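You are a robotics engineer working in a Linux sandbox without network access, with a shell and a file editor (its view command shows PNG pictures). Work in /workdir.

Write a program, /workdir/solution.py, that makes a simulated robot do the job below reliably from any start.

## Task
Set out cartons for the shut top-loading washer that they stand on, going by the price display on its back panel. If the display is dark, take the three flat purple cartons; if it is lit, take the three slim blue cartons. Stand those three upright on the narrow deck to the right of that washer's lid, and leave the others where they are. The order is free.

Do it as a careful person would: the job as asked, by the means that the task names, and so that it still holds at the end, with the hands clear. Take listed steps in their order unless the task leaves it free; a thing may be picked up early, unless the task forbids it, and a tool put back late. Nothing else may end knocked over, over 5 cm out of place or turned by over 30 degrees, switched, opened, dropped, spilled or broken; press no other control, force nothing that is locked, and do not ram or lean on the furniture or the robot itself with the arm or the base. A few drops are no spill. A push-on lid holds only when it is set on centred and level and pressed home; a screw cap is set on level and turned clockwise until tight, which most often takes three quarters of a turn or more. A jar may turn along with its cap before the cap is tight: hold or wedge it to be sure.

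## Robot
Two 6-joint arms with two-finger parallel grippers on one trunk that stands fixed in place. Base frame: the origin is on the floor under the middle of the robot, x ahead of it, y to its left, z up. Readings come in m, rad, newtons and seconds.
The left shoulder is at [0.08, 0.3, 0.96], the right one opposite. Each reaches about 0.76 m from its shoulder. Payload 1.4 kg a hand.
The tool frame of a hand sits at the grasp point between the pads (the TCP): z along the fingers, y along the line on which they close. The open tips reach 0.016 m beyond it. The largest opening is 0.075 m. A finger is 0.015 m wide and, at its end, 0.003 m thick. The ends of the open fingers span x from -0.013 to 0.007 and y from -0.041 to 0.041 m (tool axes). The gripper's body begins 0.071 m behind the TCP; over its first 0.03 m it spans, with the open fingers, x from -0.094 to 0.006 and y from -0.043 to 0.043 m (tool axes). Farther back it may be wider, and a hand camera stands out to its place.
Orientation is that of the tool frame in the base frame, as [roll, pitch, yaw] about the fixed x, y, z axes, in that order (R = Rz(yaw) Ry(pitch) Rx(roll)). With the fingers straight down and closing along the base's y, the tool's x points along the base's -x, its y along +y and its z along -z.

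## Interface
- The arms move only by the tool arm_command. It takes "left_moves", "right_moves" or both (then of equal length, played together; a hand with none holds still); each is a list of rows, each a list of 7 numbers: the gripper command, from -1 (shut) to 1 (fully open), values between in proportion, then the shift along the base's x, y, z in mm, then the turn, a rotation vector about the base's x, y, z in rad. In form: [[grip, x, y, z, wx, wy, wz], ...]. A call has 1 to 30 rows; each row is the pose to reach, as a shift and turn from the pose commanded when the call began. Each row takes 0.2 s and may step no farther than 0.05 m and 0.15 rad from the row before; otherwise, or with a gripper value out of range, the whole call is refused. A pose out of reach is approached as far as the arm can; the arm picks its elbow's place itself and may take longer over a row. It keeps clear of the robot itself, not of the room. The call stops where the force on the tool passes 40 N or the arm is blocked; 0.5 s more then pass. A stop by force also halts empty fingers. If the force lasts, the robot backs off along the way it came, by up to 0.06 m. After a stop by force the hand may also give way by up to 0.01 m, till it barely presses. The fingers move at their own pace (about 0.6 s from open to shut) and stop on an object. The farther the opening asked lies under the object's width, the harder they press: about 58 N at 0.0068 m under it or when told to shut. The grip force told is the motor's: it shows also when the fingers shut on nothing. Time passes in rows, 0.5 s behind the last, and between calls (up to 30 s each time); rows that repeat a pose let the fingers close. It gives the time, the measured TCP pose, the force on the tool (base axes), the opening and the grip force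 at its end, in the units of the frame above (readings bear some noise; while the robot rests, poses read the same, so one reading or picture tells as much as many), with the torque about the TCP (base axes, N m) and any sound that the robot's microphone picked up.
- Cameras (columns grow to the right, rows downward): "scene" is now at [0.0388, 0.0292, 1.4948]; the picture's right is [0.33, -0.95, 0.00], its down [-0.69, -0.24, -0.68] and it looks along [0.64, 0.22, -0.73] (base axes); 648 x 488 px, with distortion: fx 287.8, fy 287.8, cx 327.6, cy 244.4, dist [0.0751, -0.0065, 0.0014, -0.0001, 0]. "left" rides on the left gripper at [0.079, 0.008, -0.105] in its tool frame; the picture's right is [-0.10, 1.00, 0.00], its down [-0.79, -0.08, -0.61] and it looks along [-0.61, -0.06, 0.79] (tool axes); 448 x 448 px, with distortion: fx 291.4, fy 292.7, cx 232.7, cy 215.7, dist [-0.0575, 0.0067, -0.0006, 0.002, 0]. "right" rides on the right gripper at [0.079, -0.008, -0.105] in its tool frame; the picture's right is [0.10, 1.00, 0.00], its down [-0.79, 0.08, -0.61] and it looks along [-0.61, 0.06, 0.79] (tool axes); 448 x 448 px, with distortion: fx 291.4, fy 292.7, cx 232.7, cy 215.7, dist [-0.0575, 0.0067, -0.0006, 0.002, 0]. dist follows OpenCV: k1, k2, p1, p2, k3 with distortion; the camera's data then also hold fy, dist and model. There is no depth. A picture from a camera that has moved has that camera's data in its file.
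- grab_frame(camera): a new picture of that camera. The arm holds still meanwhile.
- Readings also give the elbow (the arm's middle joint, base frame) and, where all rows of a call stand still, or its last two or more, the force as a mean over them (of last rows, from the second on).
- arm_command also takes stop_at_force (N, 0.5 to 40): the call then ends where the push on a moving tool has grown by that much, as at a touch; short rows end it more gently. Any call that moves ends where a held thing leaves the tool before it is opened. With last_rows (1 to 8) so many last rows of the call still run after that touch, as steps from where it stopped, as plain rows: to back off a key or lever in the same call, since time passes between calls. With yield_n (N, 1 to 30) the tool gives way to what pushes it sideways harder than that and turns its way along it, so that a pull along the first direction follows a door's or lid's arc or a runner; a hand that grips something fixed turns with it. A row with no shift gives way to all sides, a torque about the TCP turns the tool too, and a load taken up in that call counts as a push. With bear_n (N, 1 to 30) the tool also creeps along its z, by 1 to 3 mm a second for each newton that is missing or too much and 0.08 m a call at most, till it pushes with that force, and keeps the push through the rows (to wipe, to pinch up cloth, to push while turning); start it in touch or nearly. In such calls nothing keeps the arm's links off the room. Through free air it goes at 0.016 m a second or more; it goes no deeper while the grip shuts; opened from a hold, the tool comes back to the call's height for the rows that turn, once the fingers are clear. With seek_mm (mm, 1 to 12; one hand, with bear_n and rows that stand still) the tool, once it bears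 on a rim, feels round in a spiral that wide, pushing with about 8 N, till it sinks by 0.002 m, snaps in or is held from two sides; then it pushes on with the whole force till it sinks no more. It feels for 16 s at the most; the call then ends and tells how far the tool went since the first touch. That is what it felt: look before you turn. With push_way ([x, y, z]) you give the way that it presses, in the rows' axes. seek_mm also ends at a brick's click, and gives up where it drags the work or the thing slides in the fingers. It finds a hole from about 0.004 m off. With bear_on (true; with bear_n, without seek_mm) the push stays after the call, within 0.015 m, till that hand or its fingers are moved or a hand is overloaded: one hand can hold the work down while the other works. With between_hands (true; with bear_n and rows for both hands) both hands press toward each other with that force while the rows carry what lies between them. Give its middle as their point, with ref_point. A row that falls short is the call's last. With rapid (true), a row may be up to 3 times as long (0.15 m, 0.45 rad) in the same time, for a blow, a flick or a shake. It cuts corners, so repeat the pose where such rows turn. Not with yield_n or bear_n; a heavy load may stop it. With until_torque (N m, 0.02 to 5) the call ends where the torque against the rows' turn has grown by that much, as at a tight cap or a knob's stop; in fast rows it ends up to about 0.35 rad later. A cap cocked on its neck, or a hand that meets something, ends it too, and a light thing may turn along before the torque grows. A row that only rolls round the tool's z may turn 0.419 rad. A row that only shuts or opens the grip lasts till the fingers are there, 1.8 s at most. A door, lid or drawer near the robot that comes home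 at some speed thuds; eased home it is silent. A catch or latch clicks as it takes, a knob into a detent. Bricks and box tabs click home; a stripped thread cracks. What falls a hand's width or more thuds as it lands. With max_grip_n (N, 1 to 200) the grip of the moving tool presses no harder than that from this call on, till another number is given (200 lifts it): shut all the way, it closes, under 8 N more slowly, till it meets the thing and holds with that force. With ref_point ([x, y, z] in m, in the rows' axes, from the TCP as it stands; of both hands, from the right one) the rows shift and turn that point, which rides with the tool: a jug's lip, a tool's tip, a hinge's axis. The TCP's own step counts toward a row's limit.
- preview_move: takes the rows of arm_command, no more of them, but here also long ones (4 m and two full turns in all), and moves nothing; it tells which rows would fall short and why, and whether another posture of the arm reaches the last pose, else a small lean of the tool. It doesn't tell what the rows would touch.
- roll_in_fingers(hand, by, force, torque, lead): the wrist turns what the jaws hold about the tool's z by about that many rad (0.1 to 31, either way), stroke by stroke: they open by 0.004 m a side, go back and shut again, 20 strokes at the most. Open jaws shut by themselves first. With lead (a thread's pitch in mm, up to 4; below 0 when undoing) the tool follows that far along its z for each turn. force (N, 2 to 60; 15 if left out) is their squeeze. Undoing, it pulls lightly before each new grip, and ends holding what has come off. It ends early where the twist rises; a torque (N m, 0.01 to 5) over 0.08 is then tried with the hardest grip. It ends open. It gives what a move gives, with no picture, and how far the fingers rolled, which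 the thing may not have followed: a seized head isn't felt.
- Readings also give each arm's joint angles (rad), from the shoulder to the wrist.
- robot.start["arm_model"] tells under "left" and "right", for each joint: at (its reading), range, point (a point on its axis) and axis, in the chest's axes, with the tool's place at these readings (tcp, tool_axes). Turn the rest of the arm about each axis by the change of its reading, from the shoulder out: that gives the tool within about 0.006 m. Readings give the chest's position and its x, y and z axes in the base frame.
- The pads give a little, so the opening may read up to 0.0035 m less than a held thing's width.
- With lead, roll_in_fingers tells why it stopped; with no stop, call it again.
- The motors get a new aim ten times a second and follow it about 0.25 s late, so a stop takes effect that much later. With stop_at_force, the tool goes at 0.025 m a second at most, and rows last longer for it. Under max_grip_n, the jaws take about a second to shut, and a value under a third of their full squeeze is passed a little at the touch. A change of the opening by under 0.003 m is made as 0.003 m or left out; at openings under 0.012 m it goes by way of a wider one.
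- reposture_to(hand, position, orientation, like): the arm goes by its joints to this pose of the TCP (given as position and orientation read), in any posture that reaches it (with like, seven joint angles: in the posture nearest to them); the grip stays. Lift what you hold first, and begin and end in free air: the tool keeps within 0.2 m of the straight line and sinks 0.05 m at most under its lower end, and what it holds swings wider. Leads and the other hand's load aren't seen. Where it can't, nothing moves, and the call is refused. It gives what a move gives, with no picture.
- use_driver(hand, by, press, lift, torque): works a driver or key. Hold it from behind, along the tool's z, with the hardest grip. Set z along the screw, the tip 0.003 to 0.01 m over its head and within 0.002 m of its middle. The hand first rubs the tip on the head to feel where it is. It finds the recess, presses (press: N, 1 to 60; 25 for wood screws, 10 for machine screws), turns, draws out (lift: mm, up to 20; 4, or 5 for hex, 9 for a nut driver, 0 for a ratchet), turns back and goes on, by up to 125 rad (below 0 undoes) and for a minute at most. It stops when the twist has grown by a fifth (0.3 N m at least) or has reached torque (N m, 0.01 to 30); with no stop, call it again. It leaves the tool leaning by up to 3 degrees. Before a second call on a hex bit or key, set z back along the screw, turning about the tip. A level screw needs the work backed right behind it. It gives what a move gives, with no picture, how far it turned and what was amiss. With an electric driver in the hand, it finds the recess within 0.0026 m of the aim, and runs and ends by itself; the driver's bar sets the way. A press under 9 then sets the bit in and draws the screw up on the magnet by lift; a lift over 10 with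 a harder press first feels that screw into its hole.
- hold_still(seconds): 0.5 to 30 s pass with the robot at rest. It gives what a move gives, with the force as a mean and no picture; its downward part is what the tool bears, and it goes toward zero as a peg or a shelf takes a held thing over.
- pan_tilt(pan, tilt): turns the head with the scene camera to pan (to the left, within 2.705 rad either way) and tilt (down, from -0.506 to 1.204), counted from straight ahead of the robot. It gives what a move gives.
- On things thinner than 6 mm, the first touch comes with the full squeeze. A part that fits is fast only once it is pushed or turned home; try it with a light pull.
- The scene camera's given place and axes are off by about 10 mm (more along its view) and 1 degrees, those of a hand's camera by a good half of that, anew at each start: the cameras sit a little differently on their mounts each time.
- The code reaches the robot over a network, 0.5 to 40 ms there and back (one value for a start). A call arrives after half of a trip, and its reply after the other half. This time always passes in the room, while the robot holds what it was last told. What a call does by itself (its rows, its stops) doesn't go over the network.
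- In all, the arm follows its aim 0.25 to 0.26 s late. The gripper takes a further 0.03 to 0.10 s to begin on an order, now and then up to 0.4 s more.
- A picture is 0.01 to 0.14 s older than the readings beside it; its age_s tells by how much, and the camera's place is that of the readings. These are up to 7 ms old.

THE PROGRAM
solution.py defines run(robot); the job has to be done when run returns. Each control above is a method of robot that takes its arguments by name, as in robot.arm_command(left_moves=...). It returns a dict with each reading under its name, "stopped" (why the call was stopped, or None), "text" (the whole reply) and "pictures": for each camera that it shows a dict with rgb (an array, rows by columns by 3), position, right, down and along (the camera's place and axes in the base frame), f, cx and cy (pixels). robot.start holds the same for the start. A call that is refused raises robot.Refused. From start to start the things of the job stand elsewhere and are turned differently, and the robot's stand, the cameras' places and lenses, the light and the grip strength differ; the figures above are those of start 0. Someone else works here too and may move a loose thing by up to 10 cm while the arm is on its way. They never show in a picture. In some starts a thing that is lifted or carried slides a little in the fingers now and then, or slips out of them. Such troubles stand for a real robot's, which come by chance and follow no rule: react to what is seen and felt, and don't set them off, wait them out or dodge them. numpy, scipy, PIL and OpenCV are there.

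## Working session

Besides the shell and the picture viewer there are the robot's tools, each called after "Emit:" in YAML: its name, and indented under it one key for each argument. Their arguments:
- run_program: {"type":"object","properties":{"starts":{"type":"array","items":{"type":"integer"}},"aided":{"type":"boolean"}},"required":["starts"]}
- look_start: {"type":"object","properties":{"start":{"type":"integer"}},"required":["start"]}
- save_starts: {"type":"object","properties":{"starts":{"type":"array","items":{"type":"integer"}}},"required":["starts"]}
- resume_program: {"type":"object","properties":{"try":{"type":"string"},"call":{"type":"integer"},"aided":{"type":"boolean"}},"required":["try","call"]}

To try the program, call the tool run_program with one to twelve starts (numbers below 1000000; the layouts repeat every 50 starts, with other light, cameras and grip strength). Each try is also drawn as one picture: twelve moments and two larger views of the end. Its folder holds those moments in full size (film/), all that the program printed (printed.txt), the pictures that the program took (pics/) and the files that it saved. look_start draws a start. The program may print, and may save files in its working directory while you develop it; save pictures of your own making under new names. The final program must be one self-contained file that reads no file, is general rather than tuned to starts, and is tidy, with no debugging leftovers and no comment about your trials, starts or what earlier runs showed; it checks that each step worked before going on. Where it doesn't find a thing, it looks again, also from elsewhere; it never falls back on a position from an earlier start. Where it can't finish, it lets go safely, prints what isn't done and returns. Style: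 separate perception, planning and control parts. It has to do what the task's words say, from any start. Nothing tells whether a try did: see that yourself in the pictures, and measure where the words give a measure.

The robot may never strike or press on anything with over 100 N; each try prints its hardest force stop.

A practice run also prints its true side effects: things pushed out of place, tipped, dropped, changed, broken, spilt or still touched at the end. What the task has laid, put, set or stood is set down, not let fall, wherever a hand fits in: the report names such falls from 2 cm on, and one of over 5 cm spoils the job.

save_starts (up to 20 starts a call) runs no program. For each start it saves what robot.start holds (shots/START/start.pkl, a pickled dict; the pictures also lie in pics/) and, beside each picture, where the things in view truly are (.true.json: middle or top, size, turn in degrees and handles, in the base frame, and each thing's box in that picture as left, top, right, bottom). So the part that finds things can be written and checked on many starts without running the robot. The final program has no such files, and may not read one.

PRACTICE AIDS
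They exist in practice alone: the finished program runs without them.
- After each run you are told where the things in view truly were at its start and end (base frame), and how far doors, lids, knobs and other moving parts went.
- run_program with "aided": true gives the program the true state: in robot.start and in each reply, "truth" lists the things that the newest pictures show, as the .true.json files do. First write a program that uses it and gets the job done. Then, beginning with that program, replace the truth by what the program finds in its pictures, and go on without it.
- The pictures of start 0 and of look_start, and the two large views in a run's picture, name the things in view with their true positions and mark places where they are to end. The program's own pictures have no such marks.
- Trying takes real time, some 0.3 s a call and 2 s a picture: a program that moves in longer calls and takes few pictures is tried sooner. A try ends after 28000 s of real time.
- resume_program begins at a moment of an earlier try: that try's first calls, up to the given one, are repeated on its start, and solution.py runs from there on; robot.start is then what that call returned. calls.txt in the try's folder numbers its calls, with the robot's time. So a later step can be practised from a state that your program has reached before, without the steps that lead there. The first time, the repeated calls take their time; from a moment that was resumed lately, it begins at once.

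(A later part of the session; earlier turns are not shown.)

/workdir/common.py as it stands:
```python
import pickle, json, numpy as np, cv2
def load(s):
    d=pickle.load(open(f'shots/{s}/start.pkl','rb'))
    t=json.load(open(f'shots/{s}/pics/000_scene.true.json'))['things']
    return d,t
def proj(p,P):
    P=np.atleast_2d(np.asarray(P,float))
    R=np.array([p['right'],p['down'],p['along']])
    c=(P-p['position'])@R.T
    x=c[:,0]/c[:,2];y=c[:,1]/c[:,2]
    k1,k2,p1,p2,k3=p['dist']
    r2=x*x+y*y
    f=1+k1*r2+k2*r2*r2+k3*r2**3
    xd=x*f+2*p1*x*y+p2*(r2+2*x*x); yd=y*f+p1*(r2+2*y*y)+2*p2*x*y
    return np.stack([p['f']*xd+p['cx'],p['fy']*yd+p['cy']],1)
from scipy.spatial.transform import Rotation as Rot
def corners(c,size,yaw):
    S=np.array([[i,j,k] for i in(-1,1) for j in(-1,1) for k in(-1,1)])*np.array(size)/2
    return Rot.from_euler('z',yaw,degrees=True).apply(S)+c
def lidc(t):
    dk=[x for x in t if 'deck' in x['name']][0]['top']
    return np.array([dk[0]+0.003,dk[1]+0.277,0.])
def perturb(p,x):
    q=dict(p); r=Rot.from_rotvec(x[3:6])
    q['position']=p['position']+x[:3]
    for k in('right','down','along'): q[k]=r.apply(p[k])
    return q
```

View /workdir/w/a.png

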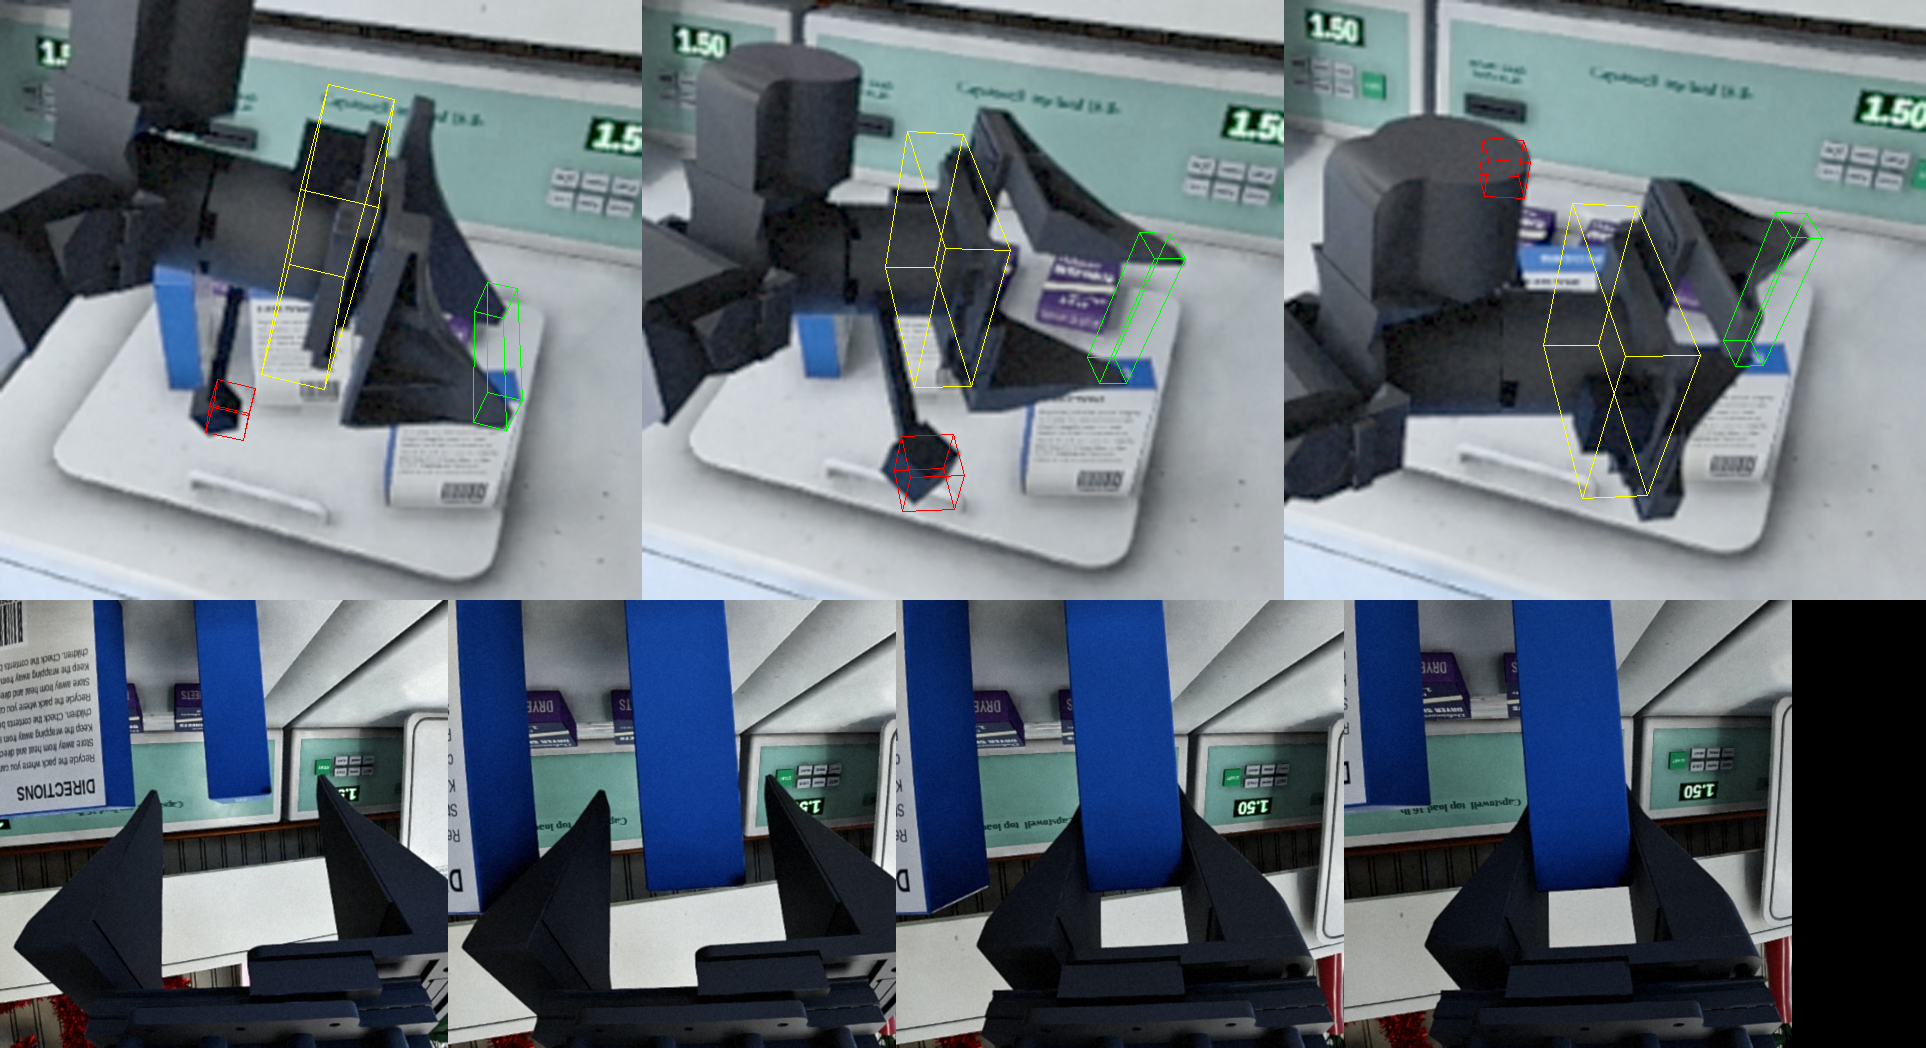

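```bash
mkdir -p /workdir/src; cd /workdir/src; cat > a_geometry.py <<'E'
"""Stand the cartons that a washer's price display calls for on the deck beside its lid.

The program surveys the washer with the head camera, plans one carton's move at a time, guides
the hand by its own camera, and surveys again, until all three cartons are seen on the deck.
Its parts are geometry, the models of room and robot, perception, planning, control and the job.
Lengths are in m, angles in rad, and poses are 4 x 4 matrices in the base frame.
"""
import itertools
from dataclasses import dataclass, replace

import cv2
import numpy as np
from scipy.ndimage import gaussian_filter1d, map_coordinates, maximum_filter1d
from scipy.spatial.transform import Rotation

# ======================================================================================
# Geometry
# ======================================================================================

UP = np.array([0.0, 0.0, 1.0])


def frame(position=(0, 0, 0), turn=(0, 0, 0)):
    """Poses from positions and rotation vectors."""
    position, turn = np.broadcast_arrays(np.asarray(position, float), np.asarray(turn, float))
    pose = np.zeros(position.shape[:-1] + (4, 4))
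    matrices = Rotation.from_rotvec(np.array(turn).reshape(-1, 3)).as_matrix()
    pose[..., :3, :3] = matrices.reshape(position.shape + (3,))
    pose[..., :3, 3] = position
    pose[..., 3, 3] = 1
    return pose


def level_frame(place):
    """Upright poses from (x, y, z, heading)."""
    place = np.asarray(place, float)
    return frame(place[..., :3], place[..., 3:] * UP)


def place_of(pose):
    """(x, y, z, heading) of a roughly upright pose."""
    return np.array([*pose[:3, 3], np.arctan2(pose[1, 0], pose[0, 0])])


def transform(pose, points):
    return points @ np.swapaxes(pose[..., :3, :3], -1, -2) + pose[..., None, :3, 3]


def relative(origin, pose):
    """The pose as seen from the frame `origin`."""
    return np.linalg.inv(origin) @ pose


def nudged(pose, change):
    """The pose shifted by change[:3] and turned about its own origin by change[3:]."""
    result = frame(turn=change[3:]) @ pose
    result[..., :3, 3] = pose[..., :3, 3] + change[:3]
    return result


def difference(pose, other):
    """The change that nudges `other` into `pose`."""
    turn = Rotation.from_matrix(pose[:3, :3] @ other[:3, :3].T).as_rotvec()
    return np.concatenate([pose[:3, 3] - other[:3, 3], turn])


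def unit(vectors):
    return vectors / np.maximum(np.linalg.norm(vectors, axis=-1, keepdims=True), 1e-12)


def wrapped(angle):
    return (angle + np.pi) % (2 * np.pi) - np.pi


def grid(*axes):
    """All combinations of the given values, one to a row."""
    return np.stack(np.meshgrid(*axes, indexing="ij"), -1).reshape(-1, len(axes)).astype(float)


def box_distance(local, half):
    """Signed distance of points, given in a box's own axes, from that box."""
    x, y, z = (np.abs(local[..., axis]) - half[axis] for axis in range(3))
    outside = np.sqrt(np.maximum(x, 0) ** 2 + np.maximum(y, 0) ** 2 + np.maximum(z, 0) ** 2)
    return outside + np.minimum(np.maximum(np.maximum(x, y), z), 0)


def box_entry(half, pose, rays):
    """Where rays from the origin enter a box: in ray lengths (inf on a miss), and by which face."""
    eye = -pose[:3, 3] @ pose[:3, :3]
    rays = rays @ pose[:3, :3] + 1e-12
    near = (-np.sign(rays) * half - eye) / rays
    far = (np.sign(rays) * half - eye) / rays
    axis, depth = near.argmax(-1), near.max(-1)
    hit = (depth < far.min(-1)) & (depth > 0)
    return np.where(hit, depth, np.inf), 2 * axis + (eye[axis] < 0)


@dataclass(frozen=True, eq=False)
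class Box:
    half: np.ndarray
    pose: np.ndarray

    def distance(self, points):
        return box_distance((points - self.pose[:3, 3]) @ self.pose[:3, :3], self.half)


def clearance(spheres, boxes):
    """Smallest gap between each set of spheres (x, y, z, radius) and the boxes."""
    gap = np.ones(spheres.shape[:-2])
    for box in boxes:
        gap = np.minimum(gap, (box.distance(spheres[..., :3]) - spheres[..., 3]).min(-1))
    return gap


def placed_spheres(pose, spheres):
    centres = transform(pose, spheres[:, :3])
    return np.concatenate([centres, np.broadcast_to(spheres[:, 3:], centres[..., :1].shape)], -1)


E
cat > b_models.py <<'E'
# ======================================================================================
# Models: cartons, washer and robot
# ======================================================================================

BLUE, PURPLE, GREEN, LIGHT = range(4)  # the channels that a picture is split into


def edge(start, end, strong_side, channel, spacing):
    """Samples of a straight edge: point, direction, side where the channel is high, channel."""
    start, end = np.array(start, float), np.array(end, float)
    count = max(3, int(np.linalg.norm(end - start) / spacing))
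    points = start + np.linspace(0.08, 0.92, count)[:, None] * (end - start)
    return np.hstack([points, np.tile([*unit(end - start), *strong_side, channel], (count, 1))])


@dataclass(frozen=True, eq=False)
class Kind:
    """A kind of carton. Its x is its length, the fingers close along its y, and its z is up."""
    name: str
    half: np.ndarray
    channel: int
    shades: tuple       # strength of its colour on the faces +x, -x, +y, -y, +z, -z
    grip_depth: float   # of the grasp point under its top
    openings: tuple     # of the fingers on the way in

    def edges(self, eye):
        """The edges across which the colour changes, as seen from `eye` in the carton's axes."""
        axes, found = np.eye(3), []
        for (a, b), sign_a, sign_b in itertools.product(((0, 1), (0, 2), (1, 2)), (1, -1), (1, -1)):
            shade_a = self.shades[2 * a + (sign_a < 0)] * (sign_a * eye[a] > self.half[a])
            shade_b = self.shades[2 * b + (sign_b < 0)] * (sign_b * eye[b] > self.half[b])
            if abs(shade_a - shade_b) > 0.25:
                middle = (sign_a * axes[a] + sign_b * axes[b]) * self.half
                along = axes[3 - a - b] * self.half
                strong = -sign_b * axes[b] if shade_a > shade_b else -sign_a * axes[a]
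                spacing = np.clip(0.012 * np.linalg.norm(eye), 0.0025, 0.006)
                found.append(edge(middle - along, middle + along, strong, self.channel, spacing))
        return np.vstack(found) if found else np.zeros((0, 10))

    def spheres(self):
        """Spheres that stand in for the carton when clearances are measured."""
        radius = self.half.min()
        inner = self.half - radius
        body = np.unique(grid(np.linspace(-1, 1, 4), (-1, 1), (-1, 1)) * inner, axis=0)
        corners = grid((-1, 1), (-1, 1), (-1, 1)) * (self.half - 0.004)
        return np.vstack([np.insert(body, 3, radius, 1), np.insert(corners, 3, 0.005, 1)])


SLIM_BLUE = Kind("slim blue", np.array([0.045, 0.0175, 0.065]), BLUE,
                 (0.85, 0.85, 0.0, 0.4, 0.95, 0.9), 0.025, (0.075, 0.06))
FLAT_PURPLE = Kind("flat purple", np.array([0.045, 0.035, 0.013]), PURPLE,
                   (0.85, 0.85, 0.85, 0.85, 0.65, 0.65), 0.009, (0.075,))
CARTONS_OF_A_KIND = 3


@dataclass(frozen=True, eq=False)
class Carton(Box):
    kind: Kind


@dataclass(frozen=True, eq=False)
class Washer:
    """A washer in its row. Its frame lies on the floor under the middle of its lid."""
    pose: np.ndarray

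    PITCH = 0.6585                  # from one washer to the next
    TOP, LID_TOP = 0.908, 0.919
    FRONT, BACK = -0.27, 0.285
    SEAMS = (0.300, -0.359)
    LID_HALF = np.array([0.181, 0.200])
    DECK_MIDDLE, DECK_HALF = np.array([-0.003, -0.277]), np.array([0.20, 0.06])
    PANEL_FOOT, PANEL_SLOPE = np.array([0.296, 0.0, 0.9312]), np.array([0.296, 0.0, 0.955])
    PANEL_SIDES, PANEL_HEIGHT = (0.2726, -0.3331), 0.142
    DISPLAY_SIDES, DISPLAY_HEIGHTS = (-0.195, -0.277), (0.095, 0.128)

    @classmethod
    def on_panel(cls, y, height):
        """Points of the sloping back panel, in the washer's frame."""
        return (cls.PANEL_FOOT + np.multiply.outer(height, cls.PANEL_SLOPE)
                + np.multiply.outer(y, (0, 1, 0)))

    @classmethod
    def edges(cls, eye):
        """Borders of the green panels, the seams between washers and, from above, the lids' rims."""
        found, slope, height = [], cls.PANEL_SLOPE, cls.PANEL_HEIGHT
        for shift in (cls.PITCH, 0, -cls.PITCH):
            left, right = np.add(cls.PANEL_SIDES, shift)
            borders = [((right, 0), (right, height), (0, 1, 0))]
            if shift > 0:
                left = right + 0.2  # the rest is behind that washer's lid when it stands open
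            else:
                borders.append(((left, 0), (left, height), (0, -1, 0)))
            borders += [((left, 0), (right, 0), slope), ((left, height), (right, height), -slope)]
            found += [edge(cls.on_panel(*a), cls.on_panel(*b), side, GREEN, 0.012)
                      for a, b, side in borders]
        for y, side in itertools.product(cls.SEAMS, (1, -1)):
            y += 0.0064 * side
            found.append(edge((cls.FRONT, y, 0.905), (cls.BACK, y, 0.905), (0, side, 0), LIGHT, 0.025))
        if eye[2] > cls.LID_TOP + 0.35:
            (x, y), z = cls.LID_HALF, cls.LID_TOP
            for shift in (0, -cls.PITCH):
                rims = (((-x, y), (x, y), (0, -1, 0)), ((-x, -y), (x, -y), (0, 1, 0)),
                        ((-x, y), (-x, -y), (1, 0, 0)))
                found += [edge((a[0], a[1] + shift, z), (b[0], b[1] + shift, z), side, LIGHT, 0.02)
                          for a, b, side in rims]
        return np.vstack(found)

    def _box(self, low, high):
        low, high = np.array(low), np.array(high)
        return Box((high - low) / 2, self.pose @ frame((low + high) / 2))

    def surfaces(self):
        """What cartons stand on: the tops of the washers and this one's lid."""
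        return [self._box((self.FRONT, -1.5, 0), (0.5, 1.5, self.TOP)),
                self._box((*-self.LID_HALF, 0), (*self.LID_HALF, self.LID_TOP))]

    def fittings(self):
        """What stands up from the washers: handles, back panels and the neighbours' lids."""
        return [self._box((-0.168, -0.068, 0), (-0.150, 0.068, 0.943)),
                self._box((-0.181, -0.2 - self.PITCH, 0), (0.181, 0.2 - self.PITCH, 0.943)),
                self._box((0.16, -0.2 + self.PITCH, 0), (0.3, 0.2 + self.PITCH, 1.3)),
                self._box((self.BACK, -1.5, 0), (0.5, 1.5, 2.0))]

    def local(self, points):
        return (points - self.pose[:3, 3]) @ self.pose[:3, :3]

    def support_height(self, points):
        on_lid = (np.abs(self.local(points)[..., :2]) <= self.LID_HALF).all(-1)
        return np.where(on_lid, self.LID_TOP, self.TOP)

    def standing_places(self, kind, spots):
        """(x, y, z, heading) in the base frame of cartons that stand at the washer's own spots."""
        points = transform(self.pose, np.insert(spots[:, :2], 2, 0, 1))
        points[:, 2] = self.support_height(points) + kind.half[2]
        return np.column_stack([points, spots[:, 2] + place_of(self.pose)[3]])

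    def margin(self, kind, poses, middle, half):
        """How far cartons' footprints keep inside a rectangle of the washer's top."""
        corners = self.local(transform(poses, grid((-1, 1), (-1, 1), (-1,)) * kind.half))
        return (half - np.abs(corners[..., :2] - middle)).min((-1, -2))

    def deck_margin(self, kind, poses):
        return self.margin(kind, poses, self.DECK_MIDDLE, self.DECK_HALF)

    def lid_margin(self, kind, poses):
        return self.margin(kind, poses, 0, self.LID_HALF)


@dataclass(frozen=True, eq=False)
class Fingers:
    """The outline of a hand's two fingers, in tool axes."""
    opening: float

    def edges(self, _eye):
        found = []
        for side in (1, -1):
            outline = (((-0.0156, 0, 0.005), (-0.0571, 0.002, -0.045), (0, -side, 0)),
                       ((0.006, 0.0069, -0.012), (0.005, 0.0231, -0.048), (0, side, 0)),
                       ((0.007, 0.0008, 0.016), (0.006, 0.0058, -0.006), (0, side, 0)),
                       ((0.0052, 0, 0.016), (0.0052, 0.002, 0.016), (1, 0, 0)))
            for start, end, outward in outline:
                start, end = ((np.add(p, (0, self.opening / 2, 0))) * (1, side, 1) for p in (start, end))
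                found.append(edge(start, end, outward, LIGHT, 0.004))
        return np.vstack(found)


@dataclass(frozen=True)
class Arm:
    """Kinematics and bulk of one arm; `side` is 1 for the left one and -1 for the right."""
    name: str
    side: int

    UPPER_ARM, FOREARM, FOREARM_BEND = 0.264, 0.2522, 0.2402
    SHOULDER_OFFSET, WRIST, HAND, FINGER_OFFSET = 0.02, 0.074, 0.1666, 0.044
    LOWEST = np.array([-2.583, -1.536, 0.035, -1.536, 0.035, -2.059])
    HIGHEST = np.array([3.019, 2.059, 3.054, 1.536, 3.107, 2.059])
    FULL_OPENING = 0.075

    @property
    def base(self):
        return np.array([0.06, 0.3 * self.side, 0.96])

    def solve(self, tool):
        """Joint angles for tool poses, and how much reach is left (negative: out of reach)."""
        x, z = tool[..., :3, 0], tool[..., :3, 2]
        wrist = tool[..., :3, 3] - self.HAND * z - self.FINGER_OFFSET * x - self.base
        swing = np.arctan2(wrist[..., 1], wrist[..., 0])
        out = np.stack([np.cos(swing), np.sin(swing), 0 * swing], -1)
        pitch = np.pi / 2 + np.arctan2(-z[..., 2], (z * out).sum(-1))
        ahead = np.hypot(wrist[..., 0], wrist[..., 1]) - self.SHOULDER_OFFSET - self.WRIST * np.sin(pitch)
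        above = wrist[..., 2] - self.WRIST * np.cos(pitch)
        span, a, b = np.hypot(ahead, above), self.UPPER_ARM, self.FOREARM
        bend = np.arccos(np.clip((span ** 2 - a ** 2 - b ** 2) / (2 * a * b), -1, 1))
        shoulder = np.arctan2(ahead, above) - np.arctan2(b * np.sin(bend), a + b * np.cos(bend))
        elbow = bend + self.FOREARM_BEND
        yaw = np.arcsin(np.clip((z * np.cross(UP, out)).sum(-1), -1, 1))
        under = out * np.cos(pitch)[..., None] - UP * np.sin(pitch)[..., None]
        roll = np.arctan2((x * np.cross(z, under)).sum(-1), (x * under).sum(-1))
        joints = np.stack([-self.side * swing, shoulder, elbow, pitch - shoulder - elbow,
                           np.pi / 2 + self.side * yaw, -self.side * roll], -1)
        return joints, a + b - span

    def joint_room(self, joints):
        return np.minimum(joints - self.LOWEST, self.HIGHEST - joints).min(-1)

    def forward(self, joints):
        """Tool poses for joint angles, and spheres that cover the links."""
        swing, shoulder, elbow, wrist, yaw, roll = (joints[..., i, None] for i in range(6))
        swing, yaw, roll = -self.side * swing, self.side * (yaw - np.pi / 2), -self.side * roll
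        out = np.concatenate([np.cos(swing), np.sin(swing), 0 * swing], -1)

        def way(pitch):
            return out * np.sin(pitch) + UP * np.cos(pitch)

        pitch = shoulder + elbow + wrist
        at_shoulder = self.base + self.SHOULDER_OFFSET * out
        at_elbow = at_shoulder + self.UPPER_ARM * way(shoulder)
        at_wrist = at_elbow + self.FOREARM * way(shoulder + elbow - self.FOREARM_BEND)
        at_hand = at_wrist + self.WRIST * way(pitch)
        z = way(pitch) * np.cos(yaw) + np.cross(UP, out) * np.sin(yaw)
        under = way(pitch + np.pi / 2)
        x = under * np.cos(roll) + np.cross(z, under) * np.sin(roll)
        tool = frame(at_hand + self.HAND * z + self.FINGER_OFFSET * x)
        tool[..., :3, :3] = np.stack([x, np.cross(z, x), z], -1)
        centres = np.stack([at_elbow + share * (at_wrist - at_elbow) for share in np.linspace(0, 1, 6)]
                           + [at_hand, at_hand - 0.07 * under], -2)
        radii = np.array([0.055, 0.05, 0.047, 0.045, 0.043, 0.043, 0.036, 0.042])
        return tool, np.concatenate([centres, np.broadcast_to(radii[:, None], centres[..., :1].shape)], -1)

    def hand_spheres(self, opening):
        """Spheres that cover fingers, gripper body and camera, in tool axes."""
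        spheres = []
        sections = ((0.014, 0.003, -0.013, 3), (0.002, 0.005, -0.018, 3), (-0.012, 0.009, -0.028, 3),
                    (-0.027, 0.015, -0.042, 3), (-0.043, 0.021, -0.062, 3), (-0.06, 0.027, -0.094, 4))
        for (z, thickness, back, count), side in itertools.product(sections, (1, -1)):
            radius = thickness / 2
            spheres += [(x, side * (opening / 2 + radius), z, radius)
                        for x in np.linspace(0.007 - radius, back + radius, count)]
        spheres += [(x, y, -0.088, 0.02) for x, y in grid((-0.076, -0.044, -0.012), (-0.03, 0, 0.03))]
        spheres.append((-0.044, 0, -0.125, 0.034))
        spheres += [(x, 0.005 * self.side, -0.122, 0.008) for x in (0.0, 0.018, 0.036, 0.054)]
        spheres.append((0.085, 0.008 * self.side, -0.117, 0.019))
        return np.array(spheres)

    def spheres(self, joints, opening):
        """Spheres that cover the whole arm at these joint angles."""
        tool, links = self.forward(joints)
        return np.concatenate([placed_spheres(tool, self.hand_spheres(opening)), links], -2)


ARMS = (Arm("left", 1), Arm("right", -1))


def pointing(dip):
    """Tool turn with the fingers along x, dipped by this angle, and the camera underneath."""
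    return frame(turn=np.multiply.outer(np.pi / 2 + np.asarray(dip), (0, 1, 0)))


E
cat > c_perception.py <<'E'
# ======================================================================================
# Perception
# ======================================================================================

EDGE_STEP = 0.12  # least change of a channel, over two pixels, that counts as an edge


class Picture:
    """A camera's picture, split into white-balanced channels, with the camera's model."""

    def __init__(self, data):
        self.pose = frame(data["position"])
        self.pose[:3, :3] = Rotation.from_matrix(
            np.column_stack([data["right"], data["down"], data["along"]])).as_matrix()
        self.focal = np.array([data["f"], data.get("fy", data["f"])])
        self.centre = np.array([data["cx"], data["cy"]])
        self.distortion = np.array(data.get("dist", np.zeros(5)), float)
        rgb = cv2.GaussianBlur(np.asarray(data["rgb"], np.float32), (0, 0), 0.7)
        self.size = np.array(rgb.shape[1::-1])
        red, green, blue = np.moveaxis(rgb / self._white(rgb), -1, 0)
        self.value = np.maximum(np.maximum(red, green), blue)
        self.channels = np.stack([
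            np.clip(np.minimum(blue - red - 1.5 * np.maximum(red - green, 0), 3 * (blue - green)), 0, 1.2),
            np.clip(2 * np.minimum(blue - green, blue + 2 * red - 3 * green), 0, 1.2),
            np.clip(2 * np.minimum(green - red, 2 * green - red - blue), 0, 0.8),
            np.log(self.value + 0.3)])

    @staticmethod
    def _white(rgb):
        """The colour of the washers' enamel: the commonest among the bright, pale pixels."""
        pixels = rgb[::3, ::3].reshape(-1, 3) + 1
        white = np.full(3, max(np.percentile(pixels.min(1), 75), 30))
        for tolerance in (0.25, 0.12, 0.08):
            ratio = pixels / white
            pale = (np.ptp(ratio, axis=1) < tolerance * ratio.mean(1)) & (ratio.mean(1) > 0.6)
            if pale.sum() > 100:
                white = np.median(pixels[pale], axis=0)
        return white.astype(np.float32)

    def project(self, points):
        """Pixels of points given in the camera's axes; those well out of view land outside."""
        flat = np.clip(points[..., :2] / np.maximum(points[..., 2:], 1e-3), -1.8, 1.8)
        x, y = flat[..., 0], flat[..., 1]
        k1, k2, p1, p2, k3 = self.distortion
        r2 = x * x + y * y
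        radial = 1 + r2 * (k1 + r2 * (k2 + r2 * k3))
        bent = np.stack([x * radial + 2 * p1 * x * y + p2 * (r2 + 2 * x * x),
                         y * radial + 2 * p2 * x * y + p1 * (r2 + 2 * y * y)], -1)
        return np.where(points[..., 2:] > 0.01, bent * self.focal + self.centre, -1e4)

    def rays(self, pixels):
        matrix = np.eye(3)
        matrix[(0, 1), (0, 1)], matrix[:2, 2] = self.focal, self.centre
        flat = cv2.undistortPoints(pixels.reshape(-1, 1, 2).astype(float), matrix, self.distortion)
        return np.insert(flat.reshape(-1, 2), 2, 1, 1)

    def shows(self, pixels, border=4):
        return ((pixels >= border) & (pixels < self.size - border)).all(-1)

    def sample(self, image, points):
        """Values of one of the picture's images at points in camera axes; 0 out of view."""
        pixels = self.project(points)
        return map_coordinates(image, [pixels[..., 1], pixels[..., 0]], order=1)

    def edge_profiles(self, channels, pixels, normals, offsets):
        """The rise of each sample's channel along its normal, at the offsets from its pixel."""
        rises = np.zeros((len(pixels), len(offsets)))
        for channel in np.unique(channels):
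            chosen = channels == channel
            lines = pixels[chosen, None] + offsets[:, None] * normals[chosen, None]
            after, before = (map_coordinates(self.channels[channel], (lines + step).T[::-1], order=1,
                                             cval=np.nan).T
                             for step in (normals[chosen, None], -normals[chosen, None]))
            rises[chosen] = np.nan_to_num(after - before)
        return rises


def behind_spheres(points, spheres):
    """Which points, in camera axes, are hidden by spheres given in the same axes."""
    ranges = np.linalg.norm(points, axis=-1, keepdims=True)
    along = (points / ranges) @ spheres[:, :3].T
    misses = (spheres[:, :3] ** 2).sum(1) - along ** 2
    return ((along > 0.03) & (along < ranges) & (misses < spheres[:, 3] ** 2)).any(-1)


def visible_edges(picture, bodies, poses, screen):
    """Edge samples of the bodies that neither a carton nor the spheres of `screen` hide."""
    parts = [body.edges(-pose[:3, 3] @ pose[:3, :3]) for body, pose in zip(bodies, poses)]
    owners = np.repeat(np.arange(len(parts)), [len(part) for part in parts])
    samples = np.vstack(parts)
    points = transform(poses[owners], samples[:, None, :3])[:, 0]
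    seen = picture.shows(picture.project(points))
    for index, body in enumerate(bodies):
        if isinstance(body, Kind):
            seen &= (owners == index) | (box_entry(body.half + 0.002, poses[index], points)[0] > 1)
    if screen is not None:
        seen &= ~behind_spheres(points, screen)
    return samples[seen], owners[seen]


def best_shift(rises, offsets, slopes):
    """Coarse search for the parameters (in sigmas) that put most samples on an edge at once."""
    random = np.random.default_rng(0)
    count, freedoms = slopes.shape
    strength = np.clip(rises / (2 * EDGE_STEP) - 0.25, 0, 1)
    guesses = random.normal(size=(4000, freedoms)) * random.uniform(0.2, 1.5, (4000, 1))
    for width in offsets[-1] * np.array([0.16, 0.1, 0.06, 0.03]) + 0.7:
        blurred = gaussian_filter1d(maximum_filter1d(strength, int(2 * width), axis=1), width / 2, axis=1)
        columns = np.clip(np.rint(guesses @ slopes.T - offsets[0]).astype(int), 0, len(offsets) - 1)
        scores = blurred[np.arange(count), columns].sum(1) - 0.004 * count * (guesses ** 2).sum(1)
        best = guesses[np.argsort(-scores)[:50]]
        spread = np.linalg.inv(slopes.T @ slopes * freedoms / (count * width ** 2) + 4 * np.eye(freedoms))
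        guesses = np.vstack([best, np.repeat(best, 40, 0) + random.multivariate_normal(
            np.zeros(freedoms), spread, 2000, method="cholesky")])
    return best[0]


@dataclass
class Fit:
    values: np.ndarray    # the parameters found
    visible: np.ndarray   # edge samples in view, for each body
    matched: np.ndarray   # those of them that lie on an edge of the picture

    def confirms(self, body, samples, share):
        return self.matched[body] >= max(samples, share * self.visible[body])


def fit_edges(picture, bodies, poses_at, sigmas, search=0, screen=None):
    """Finds the parameters for which the bodies' edges lie on the picture's.

    `poses_at(values)` gives the bodies' poses in camera axes, `sigmas` how far the values are
    expected to lie from zero, and `search` how many pixels off the edges may be to begin with.
    """
    sigmas = np.asarray(sigmas, float)
    state = np.zeros(len(sigmas))
    for stage, span in enumerate([search] * bool(search) + [4, 3, 2.5, 2]):
        poses = np.array(poses_at(state * sigmas))
        samples, owners = visible_edges(picture, bodies, poses, screen)
        matched = np.zeros(len(samples), bool)
        if len(samples) < 6:
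            break

        def pixels_of(points, at):
            return picture.project(transform(np.asarray(at)[owners], points[:, None])[:, 0])

        points = samples[:, :3]
        pixels = pixels_of(points, poses)
        normals = unit(pixels_of(points + 0.001 * samples[:, 3:6], poses) - pixels)[:, ::-1] * (-1, 1)
        inward = pixels_of(points + 0.001 * samples[:, 6:9], poses) - pixels
        normals *= np.sign((inward * normals).sum(1))[:, None]
        slopes = np.column_stack([
            ((pixels_of(points, poses_at((state + 0.01 * step) * sigmas)) - pixels) * normals).sum(1) / 0.01
            for step in np.eye(len(state))])
        coarse = search and stage == 0
        offsets = np.arange(-span, span + 0.1, 1 if coarse else 0.5)
        rises = picture.edge_profiles(samples[:, 9].astype(int), pixels, normals, offsets)
        if coarse:
            state = best_shift(rises, offsets, slopes)
            continue
        peaks = rises[:, 1:-1].argmax(1) + 1
        before, top, after = (rises[np.arange(len(peaks)), peaks + step] for step in (-1, 0, 1))
        found = (top > EDGE_STEP) & (top >= before) & (top >= after)
        misses = offsets[peaks] + 0.25 * (before - after) / np.minimum(before - 2 * top + after, -1e-6)
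        misses, step = np.where(found, misses, 0), np.zeros(len(state))
        for _ in range(4):
            weights = found / (1 + ((misses - slopes @ step) * 3 / span) ** 2)
            step = np.linalg.solve(slopes.T @ (slopes * weights[:, None]) + np.eye(len(state)),
                                   slopes.T @ (weights * misses) - state)
        state = state + step
        matched = found & (np.abs(misses - slopes @ step) < 1.3)
    return Fit(state * sigmas, np.bincount(owners, minlength=len(bodies)),
               np.bincount(owners[matched], minlength=len(bodies)))


def guess_washer(picture):
    """Rough (x, y, z, heading) of the washer that has a green panel and cartons on its lid."""
    places = grid(np.arange(0.35, 0.95, 0.015), np.arange(-0.7, 0.7, 0.015), (0,),
                  np.radians(np.arange(-24, 25, 6)))
    in_camera = relative(picture.pose, level_frame(places))
    left, right = Washer.PANEL_SIDES
    across, top = np.linspace(left - 0.02, right + 0.02, 6), Washer.PANEL_HEIGHT
    inside = np.vstack([grid(across, (0.015, top - 0.012)), grid((left - 0.012, right + 0.012), (0.03, 0.1))])
    outside = np.vstack([grid(across, (-0.015, top + 0.012)), grid((left + 0.015, right - 0.015), (0.03, 0.1))])
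    green = cv2.GaussianBlur(np.minimum(picture.channels[GREEN], 0.4), (0, 0), 1.5)
    within, around = (picture.sample(green, transform(in_camera, Washer.on_panel(*points.T))).mean(1)
                      for points in (inside, outside))
    best = np.argsort(around - within)[:400]
    over_lid = grid(np.linspace(-0.16, 0.18, 12), np.linspace(-0.2, 0.2, 14), (0.95,))
    cartons = np.maximum(picture.channels[BLUE], picture.channels[PURPLE]) > 0.45
    covered = picture.sample(cartons.astype(np.float32), transform(in_camera[best], over_lid)).mean(1)
    return places[best[np.argmax((within - around)[best] * np.minimum(covered, 0.04))]]


def locate_washer(picture):
    """The washer and the head camera's true pose, or None if the washer is not clearly seen."""
    def fitted(place, heading_sigma):
        def poses_at(values):
            washer = level_frame(place + np.insert(values[6:], 2, 0))
            return [relative(nudged(picture.pose, values[:6]), washer)]

        sigmas = [0.009, 0.005, 0.009, 0.01, 0.01, 0.01, 0.025, 0.02, heading_sigma]
        fit = fit_edges(picture, [Washer], poses_at, sigmas, search=16)
        return place + np.insert(fit.values[6:], 2, 0), fit

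    found, result = fitted(guess_washer(picture), 0.05)
    if abs(found[3]) < 0.045:  # square to the robot, within what the camera's mount leaves open
        found, result = fitted(found * (1, 1, 1, 0), 1e-4)
    if not result.confirms(0, 130, 0.45):
        return None
    return Washer(level_frame(found)), nudged(picture.pose, result.values[:6])


def display_is_lit(picture, washer):
    """Whether bright digits show in the display's dark window; None if it isn't in view."""
    (left, right), (low, high) = Washer.DISPLAY_SIDES, Washer.DISPLAY_HEIGHTS
    window = grid(np.linspace(left - 0.004, right + 0.004, 40), np.linspace(low + 0.004, high - 0.004, 12))
    surround = grid((left + 0.012, right - 0.012), np.linspace(low, high, 5))
    window, surround = (transform(relative(picture.pose, washer.pose), Washer.on_panel(*points.T))
                        for points in (window, surround))
    if np.percentile(picture.sample(picture.channels[GREEN], surround), 20) < 0.2:
        return None
    panel = np.median(picture.sample(picture.value, surround))
    return bool(np.percentile(picture.sample(picture.value, window), 85) > 0.8 * panel)


def carton_guesses(picture, washer, kind, colour, count=30):
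    """The places where a standing carton would explain most of the colour seen."""
    spots = grid(np.arange(Washer.FRONT, Washer.BACK, 0.006), np.arange(-0.5, 0.36, 0.006), (0,))
    places = washer.standing_places(kind, spots)
    tops = transform(np.linalg.inv(picture.pose), places[:, :3] + kind.half * UP)
    places = places[picture.sample(cv2.dilate(colour, np.ones((3, 3))), tops) > 0.6 * kind.shades[4]]
    places = (places[:, None] + grid((0,), (0,), (0,), np.radians(np.arange(0, 360, 10)))).reshape(-1, 4)
    if not len(places):
        return []
    in_camera = relative(picture.pose, level_frame(places))
    eyes = -np.einsum("ni,nij->nj", in_camera[:, :3, 3], in_camera[:, :3, :3])
    scores = np.zeros(len(places))
    for face, shade in enumerate(kind.shades[:5]):
        axis, sign = face // 2, 1 - 2 * (face % 2)
        spans = [np.linspace(-0.85, 0.85, 2 + int(half / 0.016)) for half in kind.half]
        spans[axis] = (sign,)
        area = (sign * eyes[:, axis] - kind.half[axis]) / kind.half[axis]
        facing = area > 0
        seen = picture.sample(colour, transform(in_camera[facing], grid(*spans) * kind.half))
        gains = np.minimum(seen, shade) ** 2 - 0.6 * (seen - shade) ** 2
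        scores[facing] += area[facing] * gains.mean(1)
    guesses = []
    while len(guesses) < count and scores.max() > 0:
        best = places[scores.argmax()]
        guesses.append(best)
        alike = np.linalg.norm(places[:, :2] - best[:2], axis=1) < 0.016
        scores[alike & (np.abs(wrapped(places[:, 3] - best[3])) < 0.4)] = 0
    return guesses


def refine_cartons(picture, cartons, others=()):
    """The standing cartons with place and heading fitted to the picture's edges, and the fit."""
    def moved(values):
        return [replace(carton, pose=nudged(carton.pose, np.array([x, y, 0, 0, 0, heading])))
                for carton, (x, y, heading) in zip(cartons, values.reshape(-1, 3))]

    fit = fit_edges(picture, [carton.kind for carton in (*cartons, *others)],
                    lambda values: relative(picture.pose, np.array([c.pose for c in (*moved(values), *others)])),
                    [0.01, 0.01, 0.2] * len(cartons))
    return moved(fit.values), fit


def best_explanation(picture, kind, colour, candidates, others):
    """The set of candidates which, drawn with the others, is most like the picture."""
    corners = np.array([transform(relative(picture.pose, c.pose), grid(*[(-1, 1)] * 3) * c.half)
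                        for c in candidates])
    outline = np.clip(picture.project(corners).reshape(-1, 2), 0, picture.size - 1).astype(int)
    pixels = grid(*(range(low, high + 1) for low, high in zip(outline.min(0), outline.max(0)))).astype(int)
    rays, seen = picture.rays(pixels), colour[pixels[:, 1], pixels[:, 0]]

    def drawn(carton):
        depth, face = box_entry(carton.half, relative(picture.pose, carton.pose), rays)
        covered = np.flatnonzero(np.isfinite(depth))
        shade = np.array(kind.shades)[face[covered]] * (carton.kind is kind)
        return covered, depth[covered], (seen[covered] - shade) ** 2

    layers = {carton: drawn(carton) for carton in (*candidates, *others)}

    def misfit(chosen):
        nearest, errors = np.full(len(rays), np.inf), seen ** 2
        for covered, depth, error in (layers[carton] for carton in (*chosen, *others)):
            front = depth < nearest[covered]
            nearest[covered[front]], errors[covered[front]] = depth[front], error[front]
        return errors.sum()

    def fits_among(carton, chosen):
        return clearance(placed_spheres(carton.pose, kind.spheres()), (*chosen, *others)) > -0.006

    top_pixels = 4 * kind.half[0] * kind.half[1] * (picture.focal[0] / corners[..., 2].mean()) ** 2
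    least_gain = 0.15 * top_pixels * kind.shades[4] ** 2
    chosen = []
    for _ in range(3 * CARTONS_OF_A_KIND):
        kept = chosen[1:] if len(chosen) == CARTONS_OF_A_KIND else chosen
        options = [kept + [carton] for carton in candidates if fits_among(carton, kept)]
        best = min(options, key=misfit, default=kept)
        if misfit(best) > misfit(kept) - least_gain:
            return kept
        chosen = best
    return chosen


def find_cartons(picture, washer, kind, others=()):
    """The cartons of one kind that stand on the washer; `others` may hide parts of them."""
    colour = picture.channels[kind.channel]
    over_top = grid(np.arange(-0.2, 0.25, 0.004), np.arange(-0.4, 0.3, 0.004), (Washer.LID_TOP + kind.half[2],))
    strengths = picture.sample(colour, transform(relative(picture.pose, washer.pose), over_top))
    if (strengths > 0.4).sum() < 20:
        return []
    colour = colour / np.percentile(strengths[strengths > 0.4], 90)
    candidates = [refine_cartons(picture, [Carton(kind.half, level_frame(place), kind)], others)[0][0]
                  for place in carton_guesses(picture, washer, kind, colour)]
    chosen = best_explanation(picture, kind, colour, candidates, others) if candidates else []
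    if not chosen:
        return []
    cartons, fit = refine_cartons(picture, chosen, others)
    return [carton for index, carton in enumerate(cartons) if fit.confirms(index, 12, 0.5)]


def calibrate_mount(picture, tool, opening):
    """The hand camera's true pose in tool axes, from the fingers' outline; None if unclear."""
    given = relative(tool, picture.pose)
    fit = fit_edges(picture, [Fingers(opening)], lambda values: [np.linalg.inv(nudged(given, values))],
                    [0.005, 0.004, 0.006, 0.005, 0.005, 0.005], search=40)
    return nudged(given, fit.values) if fit.confirms(0, 35, 0.45) else None


E
cd ..; cat > build.sh <<'E'
#!/bin/bash
cd /workdir; cat src/[a-y]_*.py > lib.py
if [ "$1" == final ]; then cp lib.py solution.py; elif [ "$1" == dev ]; then cat lib.py src/z_dev.py > solution.py; fi
E
chmod +x build.sh; ./build.sh; cat > t_scene.py <<'E'
from lib import *
import common,time,sys
np.set_printoptions(suppress=True,linewidth=200,precision=1)
E=[];EP=[]
for s in (map(int,sys.argv[1:]) if sys.argv[1:] else range(60)):
    d,t=common.load(s); t0=time.time(); P=Picture(d['pictures']['scene']); r=locate_washer(P)
    if r is None: print(s,'no washer'); continue
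    W,P.pose=r; L=common.lidc(t); sh=W.pose[:3,3]-L; t1=time.time()
    lit=display_is_lit(P,W)
    B=find_cartons(P,W,SLIM_BLUE); t2=time.time(); Q=find_cartons(P,W,FLAT_PURPLE,B); t3=time.time()
    out=[]
    for name,F,acc in(('dye catcher box',B,E),('dryer sheet box',Q,EP)):
        T=[b for b in t if b['name']==name]
        for c in F:
            pl=place_of(c.pose); pl[:3]-=sh
            if not T: continue
            b=min(T,key=lambda b:np.linalg.norm(pl[:2]-b['centre'][:2])); dy=np.degrees(pl[3])-b['yaw']
            e=np.r_[1000*(pl[:2]-b['centre'][:2]),(dy+180)%360-180 if F is B else dy%180-90]
            if F is Q and abs(e[1])>80: continue
            acc.append(e)
            if abs(e).max()>(4 if F is B else 8): out.append((name[:3],e))
    mt=[calibrate_mount(Picture(d['pictures'][h]),frame(d[h+'_position'],Rotation.from_euler('xyz',d[h+'_orientation']).as_rotvec()),.075) is not None for h in('left','right')]
    if out or len(B)<3 or len(Q)<3 or not lit or not all(mt) or abs(sh).max()>.02 or place_of(W.pose)[3]>.001: print(s,sh[:2]*1000,round(place_of(W.pose)[3],3),lit,len(B),len(Q),out,mt,np.diff([t0,t1,t2,t3]))
print(np.median(E,0),np.median(np.abs(E),0),np.median(np.abs(EP),0))
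E
export OMP_NUM_THREADS=1; time python3 t_scene.py
```

```text
0 [11.2 -2.2] -0.0 True 3 2 [] [True, True] [0.4 0.4 0.5]
1 [15.1  5.3] 0.0 True 2 1 [('dye', array([  0.1,  -1.2, 179.5]))] [True, True] [0.3 0.3 0.5]
2 [-3.6  3.4] 0.0 True 2 1 [('dye', array([   4.9,    0.7, -179.8]))] [True, True] [0.3 0.3 0.4]
3 [5.8 5.6] -0.0 True 3 2 [('dye', array([  2.2,  -0.9, 179.2])), ('dye', array([  1.7,   0.1, 179.3]))] [True, True] [0.3 0.4 0.6]
4 [2.9 1.3] -0.0 True 3 1 [('dye', array([  0. ,   0.4, 179.7]))] [True, True] [0.3 0.3 0.5]
5 [3.8 6.7] -0.0 True 2 1 [] [True, True] [0.3 0.3 0.4]
6 [ 1.6 -0.8] 0.0 True 3 1 [('dye', array([  0.6,  -0.2, 179.9])), ('dye', array([-0.1, -0.4,  4. ]))] [True, True] [0.3 0.4 0.6]
7 [-13.5   0.4] -0.0 True 3 2 [('dye', array([   0.5,   -0.6, -180. ]))] [True, True] [0.3 0.4 0.5]
8 [-1.3 -2.5] 0.0 True 3 2 [('dye', array([   1.5,   -1.3, -179.4]))] [True, True] [0.3 0.4 0.6]
9 [16.4  1.8] -0.0 True 2 1 [] [True, True] [0.3 0.4 0.5]
10 [8.2 3.5] 0.0 True 2 1 [('dye', array([   1.3,    0.8, -178.6]))] [True, True] [0.3 0.3 0.5]
11 [-7.6 -0.7] -0.0 True 3 1 [('dye', array([13.1,  7.9, -0.6]))] [True, True] [0.3 0.4 0.6]
12 [18.   8.2] -0.0 True 3 1 [('dye', array([  -0. ,   -0.6, -179.8])), ('dye', array([  -0.1,   -0.5, -174.2]))] [True, True] [0.4 0.5 0.5]
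13 [-12.9   0.7] 0.0 True 3 1 [('dye', array([   1.8,   -1.5, -179.9])), ('dye', array([  2.8,  -2.2, 179.1]))] [True, True] [0.4 0.5 0.6]
14 [-2.5  0.1] -0.0 True 3 1 [] [True, True] [0.3 0.4 0.5]
15 [-5.5  8. ] 0.0 True 2 2 [('dye', array([  1.9,  -0.8, 179.7]))] [True, True] [0.3 0.3 0.5]
16 [ 2.1 -8.2] -0.0 True 2 2 [] [True, True] [0.3 0.3 0.4]
17 [11.2  2.1] 0.0 True 2 1 [] [True, True] [0.2 0.2 0.4]
18 [-4.9 10. ] -0.0 True 3 1 [] [True, True] [0.2 0.3 0.4]
19 [-5.4 10.5] -0.0 True 3 2 [] [True, True] [0.2 0.3 0.4]
21 [14.7 12.3] -0.0 True 1 1 [] [True, True] [0.2 0.2 0.3]
22 [1.4 2.7] 0.0 True 3 2 [('dye', array([ -0.9,   3.1, 179.7]))] [True, True] [0.3 0.4 0.5]
23 [3.7 9.3] -0.0 True 3 0 [('dye', array([  0.7,  -0.2, 179.8])), ('dye', array([   0.4,    0.7, -178.6]))] [True, True] [0.3 0.4 0. ]
24 [-4.1  3.8] 0.0 True 3 2 [('dye', array([ 0. , -0.1,  4.8]))] [True, True] [0.3 0.4 0.5]
25 [ 4.5 13.6] 0.0 True 3 1 [('dye', array([2. , 2. , 5.2]))] [True, True] [0.3 0.4 0.6]
26 [ 1.7 -3.3] 0.0 True 3 1 [('dye', array([  1.9,  -2.3, 179.2]))] [True, True] [0.4 0.4 0.5]
27 [-11.5   0.6] 0.0 True 2 2 [] [True, True] [0.3 0.3 0.6]
28 [14.3  1.6] -0.0 True 3 2 [('dye', array([   0.7,   -1.1, -180. ]))] [True, True] [0.3 0.4 0.6]
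29 [13.1  4.4] -0.0 True 2 0 [] [True, True] [0.3 0.3 0. ]
30 [6.  0.7] -0.0 True 3 2 [('dye', array([   1.6,   -1.7, -179.8])), ('dye', array([   1.4,    0.2, -179.7]))] [True, True] [0.3 0.5 0.6]
31 [-9.8  0.8] -0.0 True 2 2 [('dye', array([   0.2,    0.7, -179.7]))] [True, True] [0.3 0.4 0.4]
32 [ 2.2 -3.6] 0.0 True 3 1 [] [True, True] [0.3 0.4 0.5]
33 [1.5 2.8] 0.0 True 3 2 [('dye', array([  1.4,  -1.4, 179.9]))] [True, True] [0.3 0.4 0.5]
34 [-6.1  2.2] -0.0 True 3 1 [('dye', array([  1.9,  -0.2, 179.1]))] [True, True] [0.3 0.4 0.5]
35 [2.7 9.2] 0.0 True 3 2 [] [True, True] [0.3 0.4 0.6]
36 [-2.9 10.5] 0.0 True 2 1 [('dye', array([   2.9,   -0.8, -179.9]))] [True, True] [0.3 0.3 0.4]
37 [-14.7  -4. ] -0.0 True 2 1 [] [True, True] [0.3 0.3 0.4]
38 [-13.2   8.6] -0.0 True 3 2 [('dye', array([   0.6,   -0.7, -179.8]))] [True, True] [0.3 0.3 0.5]
39 [10.8 11.7] -0.0 True 3 1 [('dye', array([  1.3,  -1.4, 179.5]))] [True, True] [0.3 0.4 0.5]
40 [-12.5   4.2] 0.0 True 2 1 [] [True, True] [0.3 0.3 0.4]
41 [-1.3  4.3] -0.0 True 2 1 [] [True, True] [0.3 0.3 0.4]
42 [-0.6  4.8] 0.0 True 2 0 [('dye', array([  1.8,  -1.4, 178.9]))] [True, True] [0.3 0.3 0. ]
43 [-4.1  4.8] 0.0 True 3 1 [('dye', array([  1.7,  -1.6, 179.8])), ('dye', array([  2.7,   0.1, 179.2]))] [True, True] [0.3 0.4 0.5]
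44 [-2.1  1.9] -0.0 True 3 1 [('dye', array([  0.2,  -0.8, 180. ]))] [True, True] [0.3 0.3 0.5]
45 [-0.3  6.2] 0.0 True 2 2 [('dye', array([   2.8,   -1.2, -179.8]))] [True, True] [0.3 0.4 0.5]
46 [10.4  3.8] 0.0 True 2 1 [] [True, True] [0.4 0.3 0.4]
47 [-15.6   1.9] 0.0 True 2 1 [('dye', array([  2.7,  -0.9, 179.9]))] [True, True] [0.3 0.4 0.4]
48 [-15.8   4.3] -0.0 True 3 2 [] [True, True] [0.3 0.4 0.5]
49 [  -3.9 -318. ] 0.0 True 1 2 [('dye', array([-46.6,  24.8, 179.8]))] [True, True] [0.2 0.3 0.3]
50 [20.   4.7] -0.0 True 3 2 [] [True, True] [0.3 0.4 0.5]
51 [-14.1   3.9] 0.0 True 2 1 [('dye', array([  1.4,   1. , 179.8]))] [True, True] [0.3 0.3 0.4]
52 [-11.8  -7.3] -0.0 True 2 1 [('dye', array([   4. ,    0.8, -179.7]))] [True, True] [0.2 0.3 0.4]
53 [ 2.2 -4.9] 0.0 True 3 2 [('dye', array([  2.1,  -0.8, 178.8])), ('dye', array([  2. ,  -1.3, 178.9]))] [True, True] [0.3 0.4 0.5]
54 [14.2  8.6] -0.0 True 3 1 [('dye', array([   0.9,    0.1, -179.8]))] [True, True] [0.3 0.4 0.5]
55 [10.3  5.5] 0.0 True 2 1 [('dye', array([  2.3,  -1. , 179.7]))] [True, True] [0.3 0.3 0.4]
56 [16.4  9.9] 0.0 True 2 1 [('dye', array([  0.3,  -0.6, 180. ]))] [True, True] [0.3 0.4 0.5]
57 [5.3 3.8] 0.0 True 3 2 [] [True, True] [0.3 0.4 0.6]
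58 [-4.1 -1.5] -0.0 True 3 2 [('dye', array([   1.8,   -1.2, -179.4])), ('dye', array([  -0.1,   -0.9, -179.9]))] [True, True] [0.3 0.4 0.5]
59 [0.5 5.1] 0.0 True 2 1 [] [True, True] [0.3 0.3 0.4]
[ 1.  -0.2  0.3] [1.1 0.7 1.3] [1.1 1.4 1.1]
real	1m11.946s
user	1m9.427s
sys	0m1.826s
```

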